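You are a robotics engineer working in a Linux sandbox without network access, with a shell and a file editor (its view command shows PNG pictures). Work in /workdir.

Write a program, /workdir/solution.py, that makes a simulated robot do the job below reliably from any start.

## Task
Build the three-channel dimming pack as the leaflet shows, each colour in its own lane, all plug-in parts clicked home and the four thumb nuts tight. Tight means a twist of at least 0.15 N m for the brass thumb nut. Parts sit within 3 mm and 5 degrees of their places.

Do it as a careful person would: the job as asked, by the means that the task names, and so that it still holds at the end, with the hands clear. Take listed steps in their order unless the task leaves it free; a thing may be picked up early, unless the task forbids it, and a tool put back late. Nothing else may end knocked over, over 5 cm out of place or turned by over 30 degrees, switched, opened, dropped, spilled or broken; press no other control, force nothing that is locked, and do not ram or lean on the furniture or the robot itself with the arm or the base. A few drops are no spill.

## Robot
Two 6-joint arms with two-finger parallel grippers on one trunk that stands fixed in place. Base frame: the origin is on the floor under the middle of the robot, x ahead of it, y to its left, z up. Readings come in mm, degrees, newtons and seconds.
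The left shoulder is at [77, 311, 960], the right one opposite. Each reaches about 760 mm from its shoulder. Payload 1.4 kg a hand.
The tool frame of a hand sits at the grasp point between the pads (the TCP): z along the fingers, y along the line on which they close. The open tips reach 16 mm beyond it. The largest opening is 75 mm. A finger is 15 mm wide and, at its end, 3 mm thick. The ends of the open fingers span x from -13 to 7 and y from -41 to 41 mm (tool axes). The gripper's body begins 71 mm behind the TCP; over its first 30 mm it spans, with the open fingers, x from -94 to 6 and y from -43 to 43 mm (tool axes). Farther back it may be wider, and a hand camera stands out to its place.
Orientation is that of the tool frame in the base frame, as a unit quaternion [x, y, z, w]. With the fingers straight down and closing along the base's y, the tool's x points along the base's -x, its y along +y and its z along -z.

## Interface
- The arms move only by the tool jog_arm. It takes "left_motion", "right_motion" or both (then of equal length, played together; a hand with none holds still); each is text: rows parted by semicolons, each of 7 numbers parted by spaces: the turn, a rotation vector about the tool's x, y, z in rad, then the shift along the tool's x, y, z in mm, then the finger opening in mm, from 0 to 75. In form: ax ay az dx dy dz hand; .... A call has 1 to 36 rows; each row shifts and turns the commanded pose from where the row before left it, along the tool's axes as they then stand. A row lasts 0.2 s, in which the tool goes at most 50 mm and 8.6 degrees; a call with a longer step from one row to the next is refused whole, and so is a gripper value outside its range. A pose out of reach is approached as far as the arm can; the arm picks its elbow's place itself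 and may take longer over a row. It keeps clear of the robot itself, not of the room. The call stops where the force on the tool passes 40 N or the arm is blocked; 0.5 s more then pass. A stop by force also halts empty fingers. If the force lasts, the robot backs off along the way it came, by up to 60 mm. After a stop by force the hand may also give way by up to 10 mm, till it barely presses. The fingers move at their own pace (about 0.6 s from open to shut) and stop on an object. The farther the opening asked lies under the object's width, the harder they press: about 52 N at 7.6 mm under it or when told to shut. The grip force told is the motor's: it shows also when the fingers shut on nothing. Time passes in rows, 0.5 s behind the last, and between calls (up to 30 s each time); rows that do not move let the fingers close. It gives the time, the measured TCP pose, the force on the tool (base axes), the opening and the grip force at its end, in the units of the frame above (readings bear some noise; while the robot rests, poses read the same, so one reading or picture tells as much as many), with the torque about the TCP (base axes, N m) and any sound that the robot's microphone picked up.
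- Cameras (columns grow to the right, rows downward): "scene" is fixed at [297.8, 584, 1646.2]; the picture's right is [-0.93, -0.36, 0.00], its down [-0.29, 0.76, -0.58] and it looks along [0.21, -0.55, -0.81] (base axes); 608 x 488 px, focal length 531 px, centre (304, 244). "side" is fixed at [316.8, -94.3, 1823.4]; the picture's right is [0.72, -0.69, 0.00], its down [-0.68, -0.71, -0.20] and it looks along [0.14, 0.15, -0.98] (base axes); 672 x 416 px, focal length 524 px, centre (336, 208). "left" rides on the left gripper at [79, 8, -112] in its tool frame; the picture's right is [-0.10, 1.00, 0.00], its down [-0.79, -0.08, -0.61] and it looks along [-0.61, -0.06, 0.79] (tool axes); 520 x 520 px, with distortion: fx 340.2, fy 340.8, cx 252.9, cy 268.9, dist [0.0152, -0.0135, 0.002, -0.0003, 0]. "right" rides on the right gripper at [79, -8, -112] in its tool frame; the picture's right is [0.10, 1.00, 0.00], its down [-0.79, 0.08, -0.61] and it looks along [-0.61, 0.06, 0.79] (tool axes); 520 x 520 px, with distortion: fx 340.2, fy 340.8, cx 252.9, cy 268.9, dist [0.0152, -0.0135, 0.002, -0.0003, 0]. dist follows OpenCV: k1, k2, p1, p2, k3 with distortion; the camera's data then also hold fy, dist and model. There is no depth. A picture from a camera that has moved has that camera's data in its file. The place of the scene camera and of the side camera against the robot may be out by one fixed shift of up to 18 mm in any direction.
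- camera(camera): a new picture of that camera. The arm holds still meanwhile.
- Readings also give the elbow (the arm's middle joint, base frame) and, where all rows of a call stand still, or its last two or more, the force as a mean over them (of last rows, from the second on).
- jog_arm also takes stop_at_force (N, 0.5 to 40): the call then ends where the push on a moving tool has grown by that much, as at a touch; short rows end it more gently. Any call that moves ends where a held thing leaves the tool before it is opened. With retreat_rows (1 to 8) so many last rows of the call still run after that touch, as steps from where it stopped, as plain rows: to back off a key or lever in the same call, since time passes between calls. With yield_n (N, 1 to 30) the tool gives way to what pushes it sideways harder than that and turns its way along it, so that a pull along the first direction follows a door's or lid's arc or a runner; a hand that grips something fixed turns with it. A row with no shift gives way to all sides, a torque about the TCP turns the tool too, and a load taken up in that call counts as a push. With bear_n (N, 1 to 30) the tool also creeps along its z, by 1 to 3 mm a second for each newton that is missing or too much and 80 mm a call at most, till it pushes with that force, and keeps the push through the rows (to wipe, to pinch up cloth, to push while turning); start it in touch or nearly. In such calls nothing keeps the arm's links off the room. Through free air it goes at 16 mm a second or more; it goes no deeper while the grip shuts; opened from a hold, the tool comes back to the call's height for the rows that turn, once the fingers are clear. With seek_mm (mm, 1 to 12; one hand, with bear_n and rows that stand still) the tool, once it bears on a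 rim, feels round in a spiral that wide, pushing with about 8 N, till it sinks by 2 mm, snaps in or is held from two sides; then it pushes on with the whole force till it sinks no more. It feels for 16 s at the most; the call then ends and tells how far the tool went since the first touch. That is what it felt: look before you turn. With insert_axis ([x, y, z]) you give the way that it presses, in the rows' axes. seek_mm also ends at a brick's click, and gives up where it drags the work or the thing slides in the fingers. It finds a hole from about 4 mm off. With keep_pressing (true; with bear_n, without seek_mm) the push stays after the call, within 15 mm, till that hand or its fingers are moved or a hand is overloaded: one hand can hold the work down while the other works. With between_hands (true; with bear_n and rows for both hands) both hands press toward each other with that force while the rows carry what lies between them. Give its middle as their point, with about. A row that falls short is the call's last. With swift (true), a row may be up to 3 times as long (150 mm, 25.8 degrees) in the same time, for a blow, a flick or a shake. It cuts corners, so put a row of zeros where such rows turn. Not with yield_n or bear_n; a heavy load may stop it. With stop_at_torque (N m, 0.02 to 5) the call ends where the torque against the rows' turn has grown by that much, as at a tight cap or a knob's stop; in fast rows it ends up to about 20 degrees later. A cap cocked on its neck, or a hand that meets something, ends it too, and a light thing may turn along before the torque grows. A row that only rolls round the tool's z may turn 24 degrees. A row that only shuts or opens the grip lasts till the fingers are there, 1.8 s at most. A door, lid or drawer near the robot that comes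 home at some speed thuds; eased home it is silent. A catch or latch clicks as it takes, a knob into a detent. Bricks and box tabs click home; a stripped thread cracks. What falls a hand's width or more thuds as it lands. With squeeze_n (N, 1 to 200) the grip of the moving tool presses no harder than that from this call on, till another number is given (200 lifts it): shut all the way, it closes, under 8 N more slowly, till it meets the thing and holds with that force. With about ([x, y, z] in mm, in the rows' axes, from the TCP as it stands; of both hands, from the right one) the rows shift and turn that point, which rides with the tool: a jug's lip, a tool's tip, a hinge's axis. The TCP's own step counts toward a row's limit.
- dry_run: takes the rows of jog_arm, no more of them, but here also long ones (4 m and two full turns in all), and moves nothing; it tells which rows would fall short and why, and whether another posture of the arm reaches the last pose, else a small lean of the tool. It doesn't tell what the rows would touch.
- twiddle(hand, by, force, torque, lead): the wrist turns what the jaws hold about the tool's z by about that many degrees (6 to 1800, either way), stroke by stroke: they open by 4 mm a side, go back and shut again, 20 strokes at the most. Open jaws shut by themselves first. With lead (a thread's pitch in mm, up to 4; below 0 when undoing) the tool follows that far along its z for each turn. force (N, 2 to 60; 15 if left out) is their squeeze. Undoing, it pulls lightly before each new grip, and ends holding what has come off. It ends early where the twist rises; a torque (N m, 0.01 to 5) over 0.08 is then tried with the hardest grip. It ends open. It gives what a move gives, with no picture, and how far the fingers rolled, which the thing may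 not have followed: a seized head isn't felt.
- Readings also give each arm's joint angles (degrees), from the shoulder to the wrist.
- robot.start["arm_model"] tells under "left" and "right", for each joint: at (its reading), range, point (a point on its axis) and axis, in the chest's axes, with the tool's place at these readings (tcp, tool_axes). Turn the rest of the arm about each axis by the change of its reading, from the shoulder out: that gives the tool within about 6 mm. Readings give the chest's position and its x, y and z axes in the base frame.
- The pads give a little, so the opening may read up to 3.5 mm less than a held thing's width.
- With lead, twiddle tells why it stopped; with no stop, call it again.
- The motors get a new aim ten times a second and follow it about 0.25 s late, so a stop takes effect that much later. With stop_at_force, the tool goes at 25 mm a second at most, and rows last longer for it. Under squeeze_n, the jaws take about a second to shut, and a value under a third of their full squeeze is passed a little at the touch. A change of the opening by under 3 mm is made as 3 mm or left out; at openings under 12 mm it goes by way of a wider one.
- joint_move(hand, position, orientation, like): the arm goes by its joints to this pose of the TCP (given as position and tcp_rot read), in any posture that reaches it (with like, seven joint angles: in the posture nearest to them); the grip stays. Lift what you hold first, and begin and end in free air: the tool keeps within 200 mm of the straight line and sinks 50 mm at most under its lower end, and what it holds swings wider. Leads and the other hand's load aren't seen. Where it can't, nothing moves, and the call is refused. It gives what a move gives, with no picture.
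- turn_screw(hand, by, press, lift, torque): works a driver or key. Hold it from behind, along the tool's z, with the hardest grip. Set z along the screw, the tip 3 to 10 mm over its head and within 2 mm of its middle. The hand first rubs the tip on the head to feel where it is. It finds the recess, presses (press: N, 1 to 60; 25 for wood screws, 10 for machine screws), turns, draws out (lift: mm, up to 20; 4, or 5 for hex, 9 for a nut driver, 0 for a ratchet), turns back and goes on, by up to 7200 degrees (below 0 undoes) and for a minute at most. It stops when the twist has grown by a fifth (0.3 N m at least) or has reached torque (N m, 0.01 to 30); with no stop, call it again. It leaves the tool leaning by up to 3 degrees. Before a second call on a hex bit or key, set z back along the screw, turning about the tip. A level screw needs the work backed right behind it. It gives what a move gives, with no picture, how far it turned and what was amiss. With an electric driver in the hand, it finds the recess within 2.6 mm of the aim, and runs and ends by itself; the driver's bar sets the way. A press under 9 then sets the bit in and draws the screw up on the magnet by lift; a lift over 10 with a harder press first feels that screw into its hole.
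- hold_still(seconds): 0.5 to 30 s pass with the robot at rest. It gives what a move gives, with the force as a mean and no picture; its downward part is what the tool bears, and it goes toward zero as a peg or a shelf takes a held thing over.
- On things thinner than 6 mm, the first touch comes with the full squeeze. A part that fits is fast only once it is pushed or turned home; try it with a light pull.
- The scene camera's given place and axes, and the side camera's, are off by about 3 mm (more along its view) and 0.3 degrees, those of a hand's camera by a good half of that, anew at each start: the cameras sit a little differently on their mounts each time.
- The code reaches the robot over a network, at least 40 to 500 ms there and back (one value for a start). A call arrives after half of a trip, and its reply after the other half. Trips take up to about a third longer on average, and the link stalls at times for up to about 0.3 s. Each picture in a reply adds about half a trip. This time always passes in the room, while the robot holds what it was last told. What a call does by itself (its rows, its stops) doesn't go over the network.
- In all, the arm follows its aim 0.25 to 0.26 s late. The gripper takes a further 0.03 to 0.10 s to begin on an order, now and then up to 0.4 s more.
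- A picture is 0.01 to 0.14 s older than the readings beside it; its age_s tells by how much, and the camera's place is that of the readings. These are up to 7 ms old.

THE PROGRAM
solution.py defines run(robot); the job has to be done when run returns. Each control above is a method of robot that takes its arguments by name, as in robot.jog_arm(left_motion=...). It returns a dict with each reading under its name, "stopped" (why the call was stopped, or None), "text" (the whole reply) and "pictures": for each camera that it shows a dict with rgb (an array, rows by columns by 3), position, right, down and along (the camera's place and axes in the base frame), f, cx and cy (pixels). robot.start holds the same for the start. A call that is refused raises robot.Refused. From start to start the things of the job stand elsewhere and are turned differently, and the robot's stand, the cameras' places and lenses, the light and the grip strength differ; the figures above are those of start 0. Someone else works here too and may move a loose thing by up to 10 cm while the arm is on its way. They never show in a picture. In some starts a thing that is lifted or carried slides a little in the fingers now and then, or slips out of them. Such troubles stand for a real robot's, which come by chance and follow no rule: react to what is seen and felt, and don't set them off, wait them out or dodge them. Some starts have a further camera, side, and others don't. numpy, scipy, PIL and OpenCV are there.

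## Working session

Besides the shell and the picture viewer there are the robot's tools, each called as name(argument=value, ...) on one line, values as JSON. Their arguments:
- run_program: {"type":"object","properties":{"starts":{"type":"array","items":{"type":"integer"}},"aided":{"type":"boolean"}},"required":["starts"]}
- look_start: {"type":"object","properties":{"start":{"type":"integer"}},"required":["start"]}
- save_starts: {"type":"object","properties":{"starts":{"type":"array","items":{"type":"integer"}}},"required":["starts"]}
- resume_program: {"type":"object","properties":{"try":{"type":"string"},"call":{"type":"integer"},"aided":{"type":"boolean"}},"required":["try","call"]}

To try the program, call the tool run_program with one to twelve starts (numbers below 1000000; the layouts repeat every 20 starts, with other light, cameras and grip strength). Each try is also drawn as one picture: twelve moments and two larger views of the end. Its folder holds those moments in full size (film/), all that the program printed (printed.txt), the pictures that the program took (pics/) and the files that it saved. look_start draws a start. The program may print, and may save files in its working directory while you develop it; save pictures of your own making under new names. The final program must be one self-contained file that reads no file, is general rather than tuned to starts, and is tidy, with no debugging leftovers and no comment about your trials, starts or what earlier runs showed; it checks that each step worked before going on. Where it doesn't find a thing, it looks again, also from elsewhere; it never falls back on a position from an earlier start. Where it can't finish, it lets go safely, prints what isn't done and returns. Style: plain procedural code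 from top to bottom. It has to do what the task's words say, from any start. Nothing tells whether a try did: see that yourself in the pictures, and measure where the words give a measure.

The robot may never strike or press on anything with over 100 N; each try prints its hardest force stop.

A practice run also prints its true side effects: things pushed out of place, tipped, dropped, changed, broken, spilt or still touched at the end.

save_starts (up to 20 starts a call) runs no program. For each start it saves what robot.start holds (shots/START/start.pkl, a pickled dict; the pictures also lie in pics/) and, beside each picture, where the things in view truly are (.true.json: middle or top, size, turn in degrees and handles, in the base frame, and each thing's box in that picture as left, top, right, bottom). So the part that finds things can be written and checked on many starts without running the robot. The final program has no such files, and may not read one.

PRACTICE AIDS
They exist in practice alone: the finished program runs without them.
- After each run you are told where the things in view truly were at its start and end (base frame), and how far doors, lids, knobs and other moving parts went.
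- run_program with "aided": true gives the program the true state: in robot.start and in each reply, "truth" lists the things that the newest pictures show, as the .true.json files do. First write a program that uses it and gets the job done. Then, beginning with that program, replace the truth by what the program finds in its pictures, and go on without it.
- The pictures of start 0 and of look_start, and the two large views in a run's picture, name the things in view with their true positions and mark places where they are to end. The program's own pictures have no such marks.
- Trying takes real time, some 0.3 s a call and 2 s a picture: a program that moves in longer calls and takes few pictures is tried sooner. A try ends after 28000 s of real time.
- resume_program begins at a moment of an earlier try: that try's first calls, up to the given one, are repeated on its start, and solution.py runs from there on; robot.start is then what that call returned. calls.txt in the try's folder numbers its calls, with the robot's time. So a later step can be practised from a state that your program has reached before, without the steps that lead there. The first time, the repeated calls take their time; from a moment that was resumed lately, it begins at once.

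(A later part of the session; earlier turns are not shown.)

run_program(starts=[100,101,102,105,107,109,110,112,113,119])

```text
start 100: the program ran to its end; ended at 2503 s after 1712 calls; force stops 1, the hardest at 40 N; side effects: none; picture: runs/039_start100/film.png
truly, at the start (base frame, mm): black face plate middle [626.0, -253.0, 778.0], turned -90.0 degrees; white outlet module middle [659.0, 323.0, 767.0], turned -90.0 degrees; white outlet module middle [659.0, 253.0, 767.0], turned -90.0 degrees; white outlet module middle [659.0, 183.0, 767.0], turned -90.0 degrees; yellow fuse middle [438.0, 337.0, 757.0], turned -103.0 degrees; yellow fuse middle [575.0, 227.0, 757.0], turned -4.0 degrees; yellow fuse middle [558.0, 192.0, 757.0], turned -33.0 degrees; red dimmer module middle [524.0, 253.0, 774.0], turned -90.0 degrees; green dimmer module middle [477.0, 67.0, 766.0], turned -111.0 degrees; blue dimmer module middle [577.0, 335.0, 766.0], turned 29.0 degrees; brass thumb nut middle [465.0, 394.0, 752.0], turned 0.0 degrees; brass thumb nut middle [396.0, 158.0, 757.0], turned 123.0 degrees; brass thumb nut middle [484.0, 193.0, 757.0], turned -63.0 degrees; brass thumb nut middle [382.0, 202.0, 746.0], turned -27.0 degrees; red lamp lens middle [494.0, -311.0, 758.0], turned 68.0 degrees; green lamp lens middle [426.0, -346.0, 758.0], turned -166.0 degrees
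truly, at the end (base frame, mm): black face plate middle [591.0, 17.0, 802.0], turned -88.0 degrees; white outlet module middle [630.0, -44.0, 777.0], turned 91.0 degrees; white outlet module middle [629.0, 18.0, 777.0], turned -89.0 degrees; white outlet module middle [627.0, 80.0, 777.0], turned -88.0 degrees; yellow fuse middle [594.0, -45.0, 771.0], turned 91.0 degrees; yellow fuse middle [593.0, 17.0, 771.0], turned 91.0 degrees; yellow fuse middle [591.0, 79.0, 771.0], turned -88.0 degrees; red dimmer module middle [555.0, 78.0, 783.0], turned -89.0 degrees; green dimmer module middle [557.0, 16.0, 783.0], turned 91.0 degrees; blue dimmer module middle [558.0, -45.0, 783.0], turned 92.0 degrees; brass thumb nut middle [541.0, -87.0, 796.0], turned 0.0 degrees; brass thumb nut middle [647.0, -84.0, 796.0], turned -90.0 degrees; brass thumb nut middle [642.0, 122.0, 796.0], turned 26.0 degrees; brass thumb nut middle [536.0, 119.0, 796.0], turned -14.0 degrees; red lamp lens middle [590.0, 79.0, 797.0], turned -47.0 degrees; green lamp lens middle [592.0, 17.0, 797.0], turned -45.0 degrees
Setback: the case did not follow
Setback: the case did not follow

start 101: the program ran to its end; ended at 2277 s after 1520 calls; force stops 1, the hardest at 40 N; side effects: none; picture: runs/039_start101/film.png
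truly, at the start (base frame, mm): black face plate middle [476.0, -253.0, 778.0], turned -90.0 degrees; white outlet module middle [509.0, 323.0, 767.0], turned -90.0 degrees; white outlet module middle [509.0, 253.0, 767.0], turned -90.0 degrees; white outlet module middle [330.0, 84.0, 767.0], turned 33.0 degrees; yellow fuse middle [317.0, 319.0, 757.0], turned 121.0 degrees; yellow fuse middle [328.0, 38.0, 757.0], turned 0.0 degrees; yellow fuse middle [443.0, 158.0, 757.0], turned -139.0 degrees; red dimmer module middle [510.0, 173.0, 766.0], turned 117.0 degrees; green dimmer module middle [401.0, 197.0, 766.0], turned 107.0 degrees; blue dimmer module middle [219.0, 326.0, 760.0], turned -162.0 degrees; brass thumb nut middle [436.0, 397.0, 752.0], turned -1.0 degrees; brass thumb nut middle [231.0, 173.0, 746.0], turned -158.0 degrees; brass thumb nut middle [214.0, 234.0, 746.0], turned -50.0 degrees; brass thumb nut middle [304.0, 187.0, 757.0], turned 67.0 degrees; red lamp lens middle [359.0, -228.0, 758.0], turned -153.0 degrees; green lamp lens middle [383.0, -364.0, 758.0], turned 31.0 degrees
truly, at the end (base frame, mm): black face plate middle [441.0, -25.0, 802.0], turned -119.0 degrees; white outlet module middle [443.0, -96.0, 777.0], turned -119.0 degrees; white outlet module middle [473.0, -42.0, 777.0], turned -119.0 degrees; white outlet module middle [503.0, 12.0, 776.0], turned -119.0 degrees; yellow fuse middle [412.0, -79.0, 771.0], turned 61.0 degrees; yellow fuse middle [442.0, -25.0, 771.0], turned -119.0 degrees; red dimmer module middle [440.0, 47.0, 783.0], turned 61.0 degrees; green dimmer module middle [410.0, -7.0, 783.0], turned 62.0 degrees; blue dimmer module middle [380.0, -61.0, 783.0], turned 61.0 degrees; brass thumb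 nut middle [345.0, -89.0, 796.0], turned -150.0 degrees; brass thumb nut middle [438.0, -140.0, 796.0], turned -28.0 degrees; brass thumb nut middle [445.0, 92.0, 796.0], turned -30.0 degrees; brass thumb nut middle [537.0, 40.0, 796.0], turned 62.0 degrees; red lamp lens middle [472.0, 29.0, 797.0], turned -15.0 degrees; green lamp lens middle [442.0, -25.0, 797.0], turned 102.0 degrees; blue lamp lens middle [412.0, -79.0, 797.0], turned -42.0 degrees
Setback: the case could not be made out
Setback: the plate is out of reach
Setback: the plate is out of reach
Setback: the plate is out of reach
Setback: the plate is out of reach
Setback: the plate is out of reach
Setback: the plate is out of reach
Setback: the plate is out of reach

start 102: the program ran to its end; ended at 2342 s after 1582 calls; force stops 0; side effects: none; picture: runs/039_start102/film.png
truly, at the start (base frame, mm): black face plate middle [576.0, -403.0, 778.0], turned -90.0 degrees; white outlet module middle [571.0, 175.0, 767.0], turned 96.0 degrees; white outlet module middle [618.0, 33.0, 767.0], turned 131.0 degrees; white outlet module middle [551.0, 35.0, 767.0], turned 139.0 degrees; yellow fuse middle [533.0, 157.0, 757.0], turned 87.0 degrees; yellow fuse middle [424.0, -70.0, 757.0], turned -180.0 degrees; yellow fuse middle [488.0, 4.0, 757.0], turned 86.0 degrees; red dimmer module middle [477.0, 53.0, 766.0], turned -106.0 degrees; green dimmer module middle [394.0, -119.0, 766.0], turned -179.0 degrees; blue dimmer module middle [433.0, 245.0, 761.0], turned 104.0 degrees; brass thumb nut middle [373.0, 198.0, 757.0], turned -172.0 degrees; brass thumb nut middle [388.0, 146.0, 757.0], turned -54.0 degrees; brass thumb nut middle [366.0, 23.0, 757.0], turned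 -46.0 degrees; brass thumb nut middle [334.0, 125.0, 749.0], turned -172.0 degrees; red lamp lens middle [419.0, -415.0, 758.0], turned 126.0 degrees; green lamp lens middle [378.0, -463.0, 758.0], turned 93.0 degrees
truly, at the end (base frame, mm): black face plate middle [545.0, -142.0, 802.0], turned -89.0 degrees; white outlet module middle [584.0, -203.0, 777.0], turned -89.0 degrees; white outlet module middle [582.0, -141.0, 777.0], turned 91.0 degrees; white outlet module middle [581.0, -79.0, 777.0], turned 91.0 degrees; yellow fuse middle [548.0, -204.0, 771.0], turned -89.0 degrees; yellow fuse middle [545.0, -80.0, 771.0], turned -89.0 degrees; yellow fuse middle [546.0, -142.0, 771.0], turned -89.0 degrees; red dimmer module middle [509.0, -81.0, 783.0], turned -88.0 degrees; green dimmer module middle [510.0, -143.0, 783.0], turned 92.0 degrees; blue dimmer module middle [512.0, -205.0, 783.0], turned 91.0 degrees; brass thumb nut middle [495.0, -247.0, 796.0], turned -4.0 degrees; brass thumb nut middle [490.0, -41.0, 796.0], turned -50.0 degrees; brass thumb nut middle [596.0, -38.0, 796.0], turned 157.0 degrees; brass thumb nut middle [601.0, -244.0, 796.0], turned 23.0 degrees; red lamp lens middle [544.0, -80.0, 797.0], turned -167.0 degrees; green lamp lens middle [546.0, -142.0, 797.0], turned 167.0 degrees
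Setback: the fingers missed the dimmer

start 105: the program ran to its end; ended at 2852 s after 1574 calls; force stops 0; side effects: none; picture: runs/039_start105/film.png
truly, at the start (base frame, mm): black face plate middle [476.0, -353.0, 778.0], turned -90.0 degrees; white outlet module middle [509.0, 223.0, 767.0], turned -90.0 degrees; white outlet module middle [509.0, 153.0, 767.0], turned -90.0 degrees; white outlet module middle [477.0, 90.0, 767.0], turned -157.0 degrees; yellow fuse middle [249.0, 223.0, 757.0], turned -3.0 degrees; yellow fuse middle [467.0, 190.0, 757.0], turned 100.0 degrees; yellow fuse middle [413.0, 103.0, 757.0], turned -127.0 degrees; red dimmer module middle [310.0, -101.0, 766.0], turned 158.0 degrees; green dimmer module middle [374.0, 83.0, 774.0], turned -90.0 degrees; blue dimmer module middle [418.0, 308.0, 754.0], turned -158.0 degrees; brass thumb nut middle [400.0, 208.0, 757.0], turned 28.0 degrees; brass thumb nut middle [250.0, 120.0, 757.0], turned 148.0 degrees; brass thumb nut middle [260.0, 36.0, 757.0], turned 72.0 degrees; brass thumb nut middle [307.0, 95.0, 757.0], turned -111.0 degrees; red lamp lens middle [299.0, -349.0, 758.0], turned -90.0 degrees; green lamp lens middle [291.0, -395.0, 758.0], turned -136.0 degrees
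truly, at the end (base frame, mm): black face plate middle [448.0, -92.0, 802.0], turned -90.0 degrees; white outlet module middle [486.0, -153.0, 777.0], turned -89.0 degrees; white outlet module middle [485.0, -91.0, 777.0], turned -89.0 degrees; white outlet module middle [484.0, -29.0, 776.0], turned -89.0 degrees; yellow fuse middle [450.0, -153.0, 772.0], turned -89.0 degrees; yellow fuse middle [448.0, -29.0, 771.0], turned 91.0 degrees; red dimmer module middle [412.0, -30.0, 783.0], turned -89.0 degrees; green dimmer module middle [413.0, -92.0, 783.0], turned -89.0 degrees; brass thumb nut middle [397.0, -195.0, 796.0], turned 2.0 degrees; brass thumb nut middle [393.0, 11.0, 796.0], turned 62.0 degrees; brass thumb nut middle [503.0, -193.0, 796.0], turned 88.0 degrees; brass thumb nut middle [499.0, 13.0, 796.0], turned -122.0 degrees; red lamp lens middle [449.0, -30.0, 797.0], turned -88.0 degrees; green lamp lens middle [449.0, -92.0, 797.0], turned 164.0 degrees; blue lamp lens middle [450.0, -154.0, 797.0], turned -45.0 degrees; red knob middle [412.0, -30.0, 802.0], turned 93.0 degrees
Setback: the right arm was stopped: stopped in row 4 (right hand): the held thing left the tool; the commanded pose is now the measured one

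start 107: the program ran to its end; ended at 2279 s after 1478 calls; force stops 1, the hardest at 40 N; side effects: none; picture: runs/039_start107/film.png
truly, at the start (base frame, mm): black face plate middle [476.0, -303.0, 778.0], turned -90.0 degrees; white outlet module middle [548.0, 100.0, 767.0], turned 170.0 degrees; white outlet module middle [485.0, 130.0, 767.0], turned 27.0 degrees; white outlet module middle [311.0, -17.0, 767.0], turned -63.0 degrees; yellow fuse middle [308.0, 320.0, 757.0], turned -107.0 degrees; yellow fuse middle [408.0, 120.0, 757.0], turned 88.0 degrees; yellow fuse middle [402.0, 184.0, 757.0], turned -60.0 degrees; red dimmer module middle [316.0, 44.0, 766.0], turned 163.0 degrees; green dimmer module middle [374.0, 133.0, 774.0], turned -90.0 degrees; blue dimmer module middle [404.0, 320.0, 766.0], turned 75.0 degrees; brass thumb nut middle [335.0, 262.0, 757.0], turned 86.0 degrees; brass thumb nut middle [233.0, 65.0, 749.0], turned 131.0 degrees; brass thumb nut middle [231.0, 243.0, 746.0], turned -108.0 degrees; brass thumb nut middle [273.0, 135.0, 757.0], turned -1.0 degrees; red lamp lens middle [287.0, -283.0, 758.0], turned -179.0 degrees; green lamp lens middle [299.0, -361.0, 758.0], turned -90.0 degrees
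truly, at the end (base frame, mm): black face plate middle [421.0, -41.0, 802.0], turned -89.0 degrees; white outlet module middle [459.0, -101.0, 777.0], turned 91.0 degrees; white outlet module middle [456.0, 23.0, 777.0], turned 91.0 degrees; white outlet module middle [457.0, -39.0, 777.0], turned -88.0 degrees; yellow fuse middle [423.0, -102.0, 771.0], turned 91.0 degrees; yellow fuse middle [420.0, 22.0, 771.0], turned -89.0 degrees; yellow fuse middle [421.0, -40.0, 771.0], turned 92.0 degrees; red dimmer module middle [384.0, 21.0, 783.0], turned -89.0 degrees; green dimmer module middle [385.0, -41.0, 783.0], turned -89.0 degrees; blue dimmer module middle [387.0, -103.0, 783.0], turned -89.0 degrees; brass thumb nut middle [365.0, 62.0, 796.0], turned 114.0 degrees; brass thumb nut middle [476.0, -142.0, 796.0], turned -70.0 degrees; brass thumb nut middle [370.0, -144.0, 796.0], turned -85.0 degrees; brass thumb nut middle [471.0, 64.0, 796.0], turned 55.0 degrees; red lamp lens middle [421.0, 21.0, 797.0], turned -76.0 degrees; green lamp lens middle [422.0, -41.0, 797.0], turned -85.0 degrees

start 109: the program ran to its end; ended at 2787 s after 1716 calls; force stops 1, the hardest at 40 N; side effects: none; picture: runs/039_start109/film.png
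truly, at the start (base frame, mm): black face plate middle [476.0, -353.0, 778.0], turned -90.0 degrees; white outlet module middle [604.0, 226.0, 757.0], turned 1.0 degrees; white outlet module middle [386.0, 64.0, 767.0], turned 49.0 degrees; white outlet module middle [508.0, 57.0, 767.0], turned 174.0 degrees; yellow fuse middle [342.0, 298.0, 746.0], turned 161.0 degrees; yellow fuse middle [519.0, 107.0, 757.0], turned -41.0 degrees; yellow fuse middle [457.0, 95.0, 757.0], turned -52.0 degrees; red dimmer module middle [398.0, 168.0, 766.0], turned -170.0 degrees; green dimmer module middle [286.0, -99.0, 766.0], turned -62.0 degrees; blue dimmer module middle [225.0, 288.0, 756.0], turned 178.0 degrees; brass thumb nut middle [496.0, 293.0, 749.0], turned -108.0 degrees; brass thumb nut middle [235.0, 140.0, 751.0], turned -59.0 degrees; brass thumb nut middle [274.0, 186.0, 757.0], turned 96.0 degrees; brass thumb nut middle [329.0, 100.0, 757.0], turned -164.0 degrees; red lamp lens middle [275.0, -470.0, 758.0], turned 152.0 degrees; green lamp lens middle [314.0, -398.0, 758.0], turned -81.0 degrees
truly, at the end (base frame, mm): black face plate middle [449.0, -91.0, 802.0], turned -90.0 degrees; white outlet module middle [486.0, -153.0, 777.0], turned 90.0 degrees; white outlet module middle [486.0, -29.0, 777.0], turned -90.0 degrees; white outlet module middle [486.0, -91.0, 777.0], turned 90.0 degrees; yellow fuse middle [450.0, -153.0, 771.0], turned -90.0 degrees; yellow fuse middle [450.0, -91.0, 771.0], turned -90.0 degrees; yellow fuse middle [450.0, -29.0, 771.0], turned -91.0 degrees; red dimmer module middle [414.0, -29.0, 783.0], turned -90.0 degrees; green dimmer module middle [414.0, -91.0, 783.0], turned -90.0 degrees; blue dimmer module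 middle [414.0, -153.0, 783.0], turned -90.0 degrees; brass thumb nut middle [396.0, -194.0, 796.0], turned 50.0 degrees; brass thumb nut middle [502.0, -194.0, 796.0], turned -164.0 degrees; brass thumb nut middle [396.0, 12.0, 796.0], turned 131.0 degrees; brass thumb nut middle [502.0, 12.0, 796.0], turned -126.0 degrees; red lamp lens middle [450.0, -29.0, 797.0], turned -69.0 degrees; green lamp lens middle [450.0, -91.0, 797.0], turned 5.0 degrees
Setback: the dimmer is no longer there

start 110: the program ran to its end; ended at 2621 s after 1618 calls; force stops 0; side effects: none; picture: runs/039_start110/film.png
truly, at the start (base frame, mm): black face plate middle [576.0, -403.0, 778.0], turned -90.0 degrees; white outlet module middle [609.0, 173.0, 767.0], turned -90.0 degrees; white outlet module middle [389.0, -61.0, 767.0], turned -73.0 degrees; white outlet module middle [609.0, 33.0, 767.0], turned -90.0 degrees; yellow fuse middle [666.0, 243.0, 751.0], turned -100.0 degrees; yellow fuse middle [565.0, 27.0, 757.0], turned 64.0 degrees; yellow fuse middle [512.0, 71.0, 757.0], turned -107.0 degrees; red dimmer module middle [490.0, 133.0, 766.0], turned -61.0 degrees; green dimmer module middle [561.0, 130.0, 766.0], turned 5.0 degrees; blue dimmer module middle [478.0, 264.0, 763.0], turned 28.0 degrees; brass thumb nut middle [362.0, 184.0, 757.0], turned -122.0 degrees; brass thumb nut middle [336.0, -38.0, 751.0], turned -89.0 degrees; brass thumb nut middle [363.0, 48.0, 757.0], turned -65.0 degrees; brass thumb nut middle [345.0, 100.0, 757.0], turned -146.0 degrees; red lamp lens middle [422.0, -425.0, 758.0], turned -10.0 degrees; green lamp lens middle [432.0, -517.0, 758.0], turned -91.0 degrees
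truly, at the end (base frame, mm): black face plate middle [558.0, -139.0, 802.0], turned -89.0 degrees; white outlet module middle [597.0, -200.0, 777.0], turned -89.0 degrees; white outlet module middle [595.0, -76.0, 777.0], turned -89.0 degrees; white outlet module middle [596.0, -138.0, 776.0], turned 91.0 degrees; yellow fuse middle [561.0, -201.0, 772.0], turned 90.0 degrees; yellow fuse middle [560.0, -139.0, 771.0], turned 90.0 degrees; yellow fuse middle [559.0, -77.0, 771.0], turned 90.0 degrees; red dimmer module middle [523.0, -77.0, 783.0], turned -90.0 degrees; green dimmer module middle [524.0, -139.0, 783.0], turned -89.0 degrees; blue dimmer module middle [525.0, -201.0, 783.0], turned 91.0 degrees; brass thumb nut middle [508.0, -242.0, 796.0], turned -122.0 degrees; brass thumb nut middle [610.0, -35.0, 796.0], turned 174.0 degrees; brass thumb nut middle [614.0, -241.0, 796.0], turned -93.0 degrees; brass thumb nut middle [504.0, -36.0, 796.0], turned -55.0 degrees; red lamp lens middle [559.0, -77.0, 797.0], turned 56.0 degrees; green lamp lens middle [559.0, -139.0, 797.0], turned 1.0 degrees
Setback: the right arm cannot bring the nut to its seat

start 112: the program ran to its end; ended at 3553 s after 1958 calls; force stops 0; side effects: none; picture: runs/039_start112/film.png
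truly, at the start (base frame, mm): black face plate middle [476.0, -353.0, 778.0], turned -90.0 degrees; white outlet module middle [457.0, 275.0, 767.0], turned 46.0 degrees; white outlet module middle [325.0, -7.0, 767.0], turned -98.0 degrees; white outlet module middle [509.0, 83.0, 767.0], turned -90.0 degrees; yellow fuse middle [348.0, 257.0, 757.0], turned 81.0 degrees; yellow fuse middle [444.0, 153.0, 762.0], turned -90.0 degrees; yellow fuse middle [444.0, 69.0, 757.0], turned -22.0 degrees; red dimmer module middle [364.0, 65.0, 766.0], turned -32.0 degrees; green dimmer module middle [306.0, -233.0, 766.0], turned -72.0 degrees; blue dimmer module middle [305.0, 268.0, 766.0], turned 90.0 degrees; brass thumb nut middle [279.0, -37.0, 757.0], turned -163.0 degrees; brass thumb nut middle [317.0, 57.0, 757.0], turned -48.0 degrees; brass thumb nut middle [255.0, 193.0, 757.0], turned 4.0 degrees; brass thumb nut middle [235.0, 87.0, 751.0], turned -104.0 degrees; red lamp lens middle [326.0, -361.0, 758.0], turned -110.0 degrees; green lamp lens middle [312.0, -310.0, 758.0], turned 61.0 degrees
truly, at the end (base frame, mm): black face plate middle [448.0, -90.0, 802.0], turned -90.0 degrees; white outlet module middle [485.0, -152.0, 777.0], turned 90.0 degrees; white outlet module middle [486.0, -28.0, 777.0], turned -90.0 degrees; white outlet module middle [486.0, -90.0, 777.0], turned 90.0 degrees; yellow fuse middle [450.0, -153.0, 771.0], turned 90.0 degrees; yellow fuse middle [450.0, -90.0, 771.0], turned -90.0 degrees; yellow fuse middle [450.0, -28.0, 771.0], turned 90.0 degrees; red dimmer module middle [414.0, -28.0, 783.0], turned -90.0 degrees; green dimmer module middle [414.0, -90.0, 783.0], turned 90.0 degrees; blue dimmer module middle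 [414.0, -152.0, 783.0], turned 90.0 degrees; brass thumb nut middle [502.0, -193.0, 796.0], turned -56.0 degrees; brass thumb nut middle [502.0, 13.0, 796.0], turned -56.0 degrees; brass thumb nut middle [396.0, -193.0, 796.0], turned 88.0 degrees; brass thumb nut middle [396.0, 13.0, 796.0], turned -101.0 degrees; red lamp lens middle [449.0, -28.0, 797.0], turned 10.0 degrees; green lamp lens middle [449.0, -90.0, 797.0], turned 106.0 degrees
Setback: the fingers missed the fuse
Setback: the fingers missed the fuse
Setback: the fingers missed the fuse
Setback: the fingers missed the fuse
Setback: the fingers missed the fuse

start 113: the program ran to its end; ended at 2065 s after 1283 calls; force stops 0; side effects: none; picture: runs/039_start113/film.png
truly, at the start (base frame, mm): black face plate middle [426.0, -403.0, 778.0], turned -90.0 degrees; white outlet module middle [459.0, 173.0, 767.0], turned -90.0 degrees; white outlet module middle [459.0, 103.0, 767.0], turned -90.0 degrees; white outlet module middle [459.0, 33.0, 767.0], turned -90.0 degrees; yellow fuse middle [355.0, 227.0, 757.0], turned 40.0 degrees; yellow fuse middle [383.0, 140.0, 757.0], turned -10.0 degrees; yellow fuse middle [411.0, 55.0, 757.0], turned 158.0 degrees; red dimmer module middle [317.0, 127.0, 766.0], turned -148.0 degrees; green dimmer module middle [245.0, -95.0, 766.0], turned 173.0 degrees; blue dimmer module middle [235.0, 223.0, 766.0], turned 164.0 degrees; brass thumb nut middle [225.0, -147.0, 757.0], turned 123.0 degrees; brass thumb nut middle [277.0, -15.0, 757.0], turned -13.0 degrees; brass thumb nut middle [216.0, 63.0, 757.0], turned 56.0 degrees; brass thumb nut middle [199.0, 114.0, 757.0], turned 140.0 degrees; red lamp lens middle [277.0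, -414.0, 758.0], turned 116.0 degrees; green lamp lens middle [315.0, -377.0, 758.0], turned 141.0 degrees
truly, at the end (base frame, mm): black face plate middle [397.0, -142.0, 802.0], turned -89.0 degrees; white outlet module middle [435.0, -203.0, 777.0], turned 91.0 degrees; white outlet module middle [434.0, -141.0, 777.0], turned -89.0 degrees; white outlet module middle [433.0, -80.0, 777.0], turned -89.0 degrees; yellow fuse middle [399.0, -204.0, 771.0], turned 91.0 degrees; yellow fuse middle [398.0, -142.0, 771.0], turned 91.0 degrees; yellow fuse middle [397.0, -80.0, 771.0], turned -89.0 degrees; red dimmer module middle [361.0, -80.0, 783.0], turned 90.0 degrees; green dimmer module middle [362.0, -142.0, 783.0], turned -89.0 degrees; blue dimmer module middle [362.0, -204.0, 783.0], turned 91.0 degrees; brass thumb nut middle [451.0, -244.0, 796.0], turned -130.0 degrees; brass thumb nut middle [448.0, -38.0, 796.0], turned 30.0 degrees; brass thumb nut middle [342.0, -40.0, 796.0], turned 99.0 degrees; brass thumb nut middle [345.0, -245.0, 796.0], turned 170.0 degrees; red lamp lens middle [398.0, -80.0, 797.0], turned -176.0 degrees; green lamp lens middle [398.0, -142.0, 797.0], turned 170.0 degrees

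start 119: the program ran to its end; ended at 2583 s after 1610 calls; force stops 1, the hardest at 40 N; side effects: none; picture: runs/039_start119/film.png
truly, at the start (base frame, mm): black face plate middle [426.0, -253.0, 778.0], turned -90.0 degrees; white outlet module middle [459.0, 323.0, 767.0], turned -90.0 degrees; white outlet module middle [459.0, 253.0, 767.0], turned -90.0 degrees; white outlet module middle [425.0, 181.0, 767.0], turned -23.0 degrees; yellow fuse middle [228.0, 398.0, 751.0], turned 36.0 degrees; yellow fuse middle [241.0, 18.0, 757.0], turned -77.0 degrees; yellow fuse middle [254.0, 82.0, 757.0], turned 118.0 degrees; red dimmer module middle [363.0, 159.0, 766.0], turned -95.0 degrees; green dimmer module middle [392.0, 250.0, 766.0], turned -180.0 degrees; blue dimmer module middle [355.0, 347.0, 766.0], turned 116.0 degrees; brass thumb nut middle [184.0, 331.0, 749.0], turned -65.0 degrees; brass thumb nut middle [222.0, 130.0, 757.0], turned -124.0 degrees; brass thumb nut middle [292.0, 232.0, 757.0], turned -161.0 degrees; brass thumb nut middle [204.0, 204.0, 757.0], turned -115.0 degrees; red lamp lens middle [247.0, -218.0, 758.0], turned -28.0 degrees; green lamp lens middle [316.0, -356.0, 758.0], turned 50.0 degrees
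truly, at the end (base frame, mm): black face plate middle [399.0, 10.0, 802.0], turned -90.0 degrees; white outlet module middle [436.0, -52.0, 777.0], turned -90.0 degrees; white outlet module middle [436.0, 10.0, 776.0], turned -90.0 degrees; white outlet module middle [436.0, 72.0, 777.0], turned 90.0 degrees; yellow fuse middle [400.0, -52.0, 771.0], turned 90.0 degrees; yellow fuse middle [400.0, 10.0, 771.0], turned -90.0 degrees; yellow fuse middle [400.0, 72.0, 771.0], turned -90.0 degrees; red dimmer module middle [364.0, 72.0, 783.0], turned 89.0 degrees; green dimmer module middle [364.0, 10.0, 783.0], turned -91.0 degrees; blue dimmer module middle [364.0, -52.0, 783.0], turned -90.0 degrees; brass thumb nut middle [346.0, -93.0, 796.0], turned -22.0 degrees; brass thumb nut middle [452.0, -94.0, 796.0], turned -49.0 degrees; brass thumb nut middle [453.0, 112.0, 796.0], turned -58.0 degrees; brass thumb nut middle [347.0, 113.0, 796.0], turned -127.0 degrees; red lamp lens middle [400.0, 72.0, 797.0], turned -176.0 degrees; green lamp lens middle [400.0, 10.0, 797.0], turned 101.0 degrees
Setback: the nut is no longer there
Setback: the nut is no longer there
Setback: the nut is no longer there
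```

```bash
cd /workdir; grep "ALL DONE\|NOT DONE\|STRIP\|crack\|thud\|HIGHER\|TROUBLE" runs/039_start*/log.txt | cut -c1-200; wc -l src/*
```

```text
runs/039_start100/log.txt:[208 c164 v52] TROUBLE the case did not follow
runs/039_start100/log.txt:[245 c198 v55] TROUBLE the case did not follow
runs/039_start100/log.txt:[916 c721 v180]   HIGHER [-0.17  0.22 -0.88 -0.1  -0.23 -0.03]
runs/039_start100/log.txt:[2496 c1707 v413] ALL DONE
runs/039_start101/log.txt:[1267 c880 v232] TROUBLE the case could not be made out
runs/039_start101/log.txt:[2210 c1442 v362] TROUBLE the plate is out of reach
runs/039_start101/log.txt:[2220 c1454 v364] TROUBLE the plate is out of reach
runs/039_start101/log.txt:[2230 c1466 v366] TROUBLE the plate is out of reach
runs/039_start101/log.txt:[2239 c1478 v368] TROUBLE the plate is out of reach
runs/039_start101/log.txt:[2250 c1491 v370] TROUBLE the plate is out of reach
runs/039_start101/log.txt:[2260 c1503 v372] TROUBLE the plate is out of reach
runs/039_start101/log.txt:[2270 c1515 v374] TROUBLE the plate is out of reach
runs/039_start101/log.txt:[2270 c1515 v374] ALL DONE
runs/039_start102/log.txt:[574 c432 v117]   HIGHER [ 0.32 -0.56 -0.61 -0.49  0.16  0.05]
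runs/039_start102/log.txt:[973 c723 v187] TROUBLE the fingers missed the dimmer
runs/039_start102/log.txt:[2006 c1322 v327] STRIP TEST False
runs/039_start102/log.txt:[2336 c1577 v391] ALL DONE
runs/039_start105/log.txt:[1592 c921 v239] TROUBLE the right arm was stopped: stopped in row 4 (right hand): the held thing left the tool; the commanded pose is now the measured one
runs/039_start105/log.txt:[2403 c1304 v330] STRIP TEST False
runs/039_start105/log.txt:[2844 c1569 v401] ALL DONE
runs/039_start107/log.txt:[2271 c1473 v383] ALL DONE
runs/039_start109/log.txt:[1158 c772 v204] TROUBLE the dimmer is no longer there
runs/039_start109/log.txt:[2780 c1711 v427] ALL DONE
runs/039_start110/log.txt:[1458 c982 v257] TROUBLE the right arm cannot bring the nut to its seat
runs/039_start110/log.txt:[2614 c1613 v403] ALL DONE
runs/039_start112/log.txt:[623 c359 v104] TROUBLE the fingers missed the fuse
runs/039_start112/log.txt:[757 c439 v130] TROUBLE the fingers missed the fuse
runs/039_start112/log.txt:[934 c544 v162] TROUBLE the fingers missed the fuse
runs/039_start112/log.txt:[1062 c621 v188] TROUBLE the fingers missed the fuse
runs/039_start112/log.txt:[1192 c700 v214] TROUBLE the fingers missed the fuse
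runs/039_start112/log.txt:[3545 c1953 v528] ALL DONE
runs/039_start113/log.txt:[737 c507 v144]   HIGHER [-0.04  0.19 -0.03 -0.24  0.25  0.01]
runs/039_start113/log.txt:[2059 c1278 v328] ALL DONE
runs/039_start119/log.txt:[1528 c972 v269] TROUBLE the nut is no longer there
runs/039_start119/log.txt:[1625 c1040 v295] TROUBLE the nut is no longer there
runs/039_start119/log.txt:[1893 c1187 v336] TROUBLE the nut is no longer there
runs/039_start119/log.txt:[2575 c1605 v456] ALL DONE
    95 src/10_head.py
   112 src/20_arm.py
   103 src/30_motion.py
    58 src/40_shapes.py
    88 src/45_models.py
   135 src/50_vision.py
   156 src/55_room.py
   155 src/60_calib.py
   238 src/65_find.py
   137 src/68_stock.py
   222 src/70_grasp.py
   195 src/75_handle.py
   107 src/80_plug.py
    60 src/84_plate.py
   139 src/86_nuts.py
   114 src/88_case.py
   121 src/90_job.py
  2235 total
```

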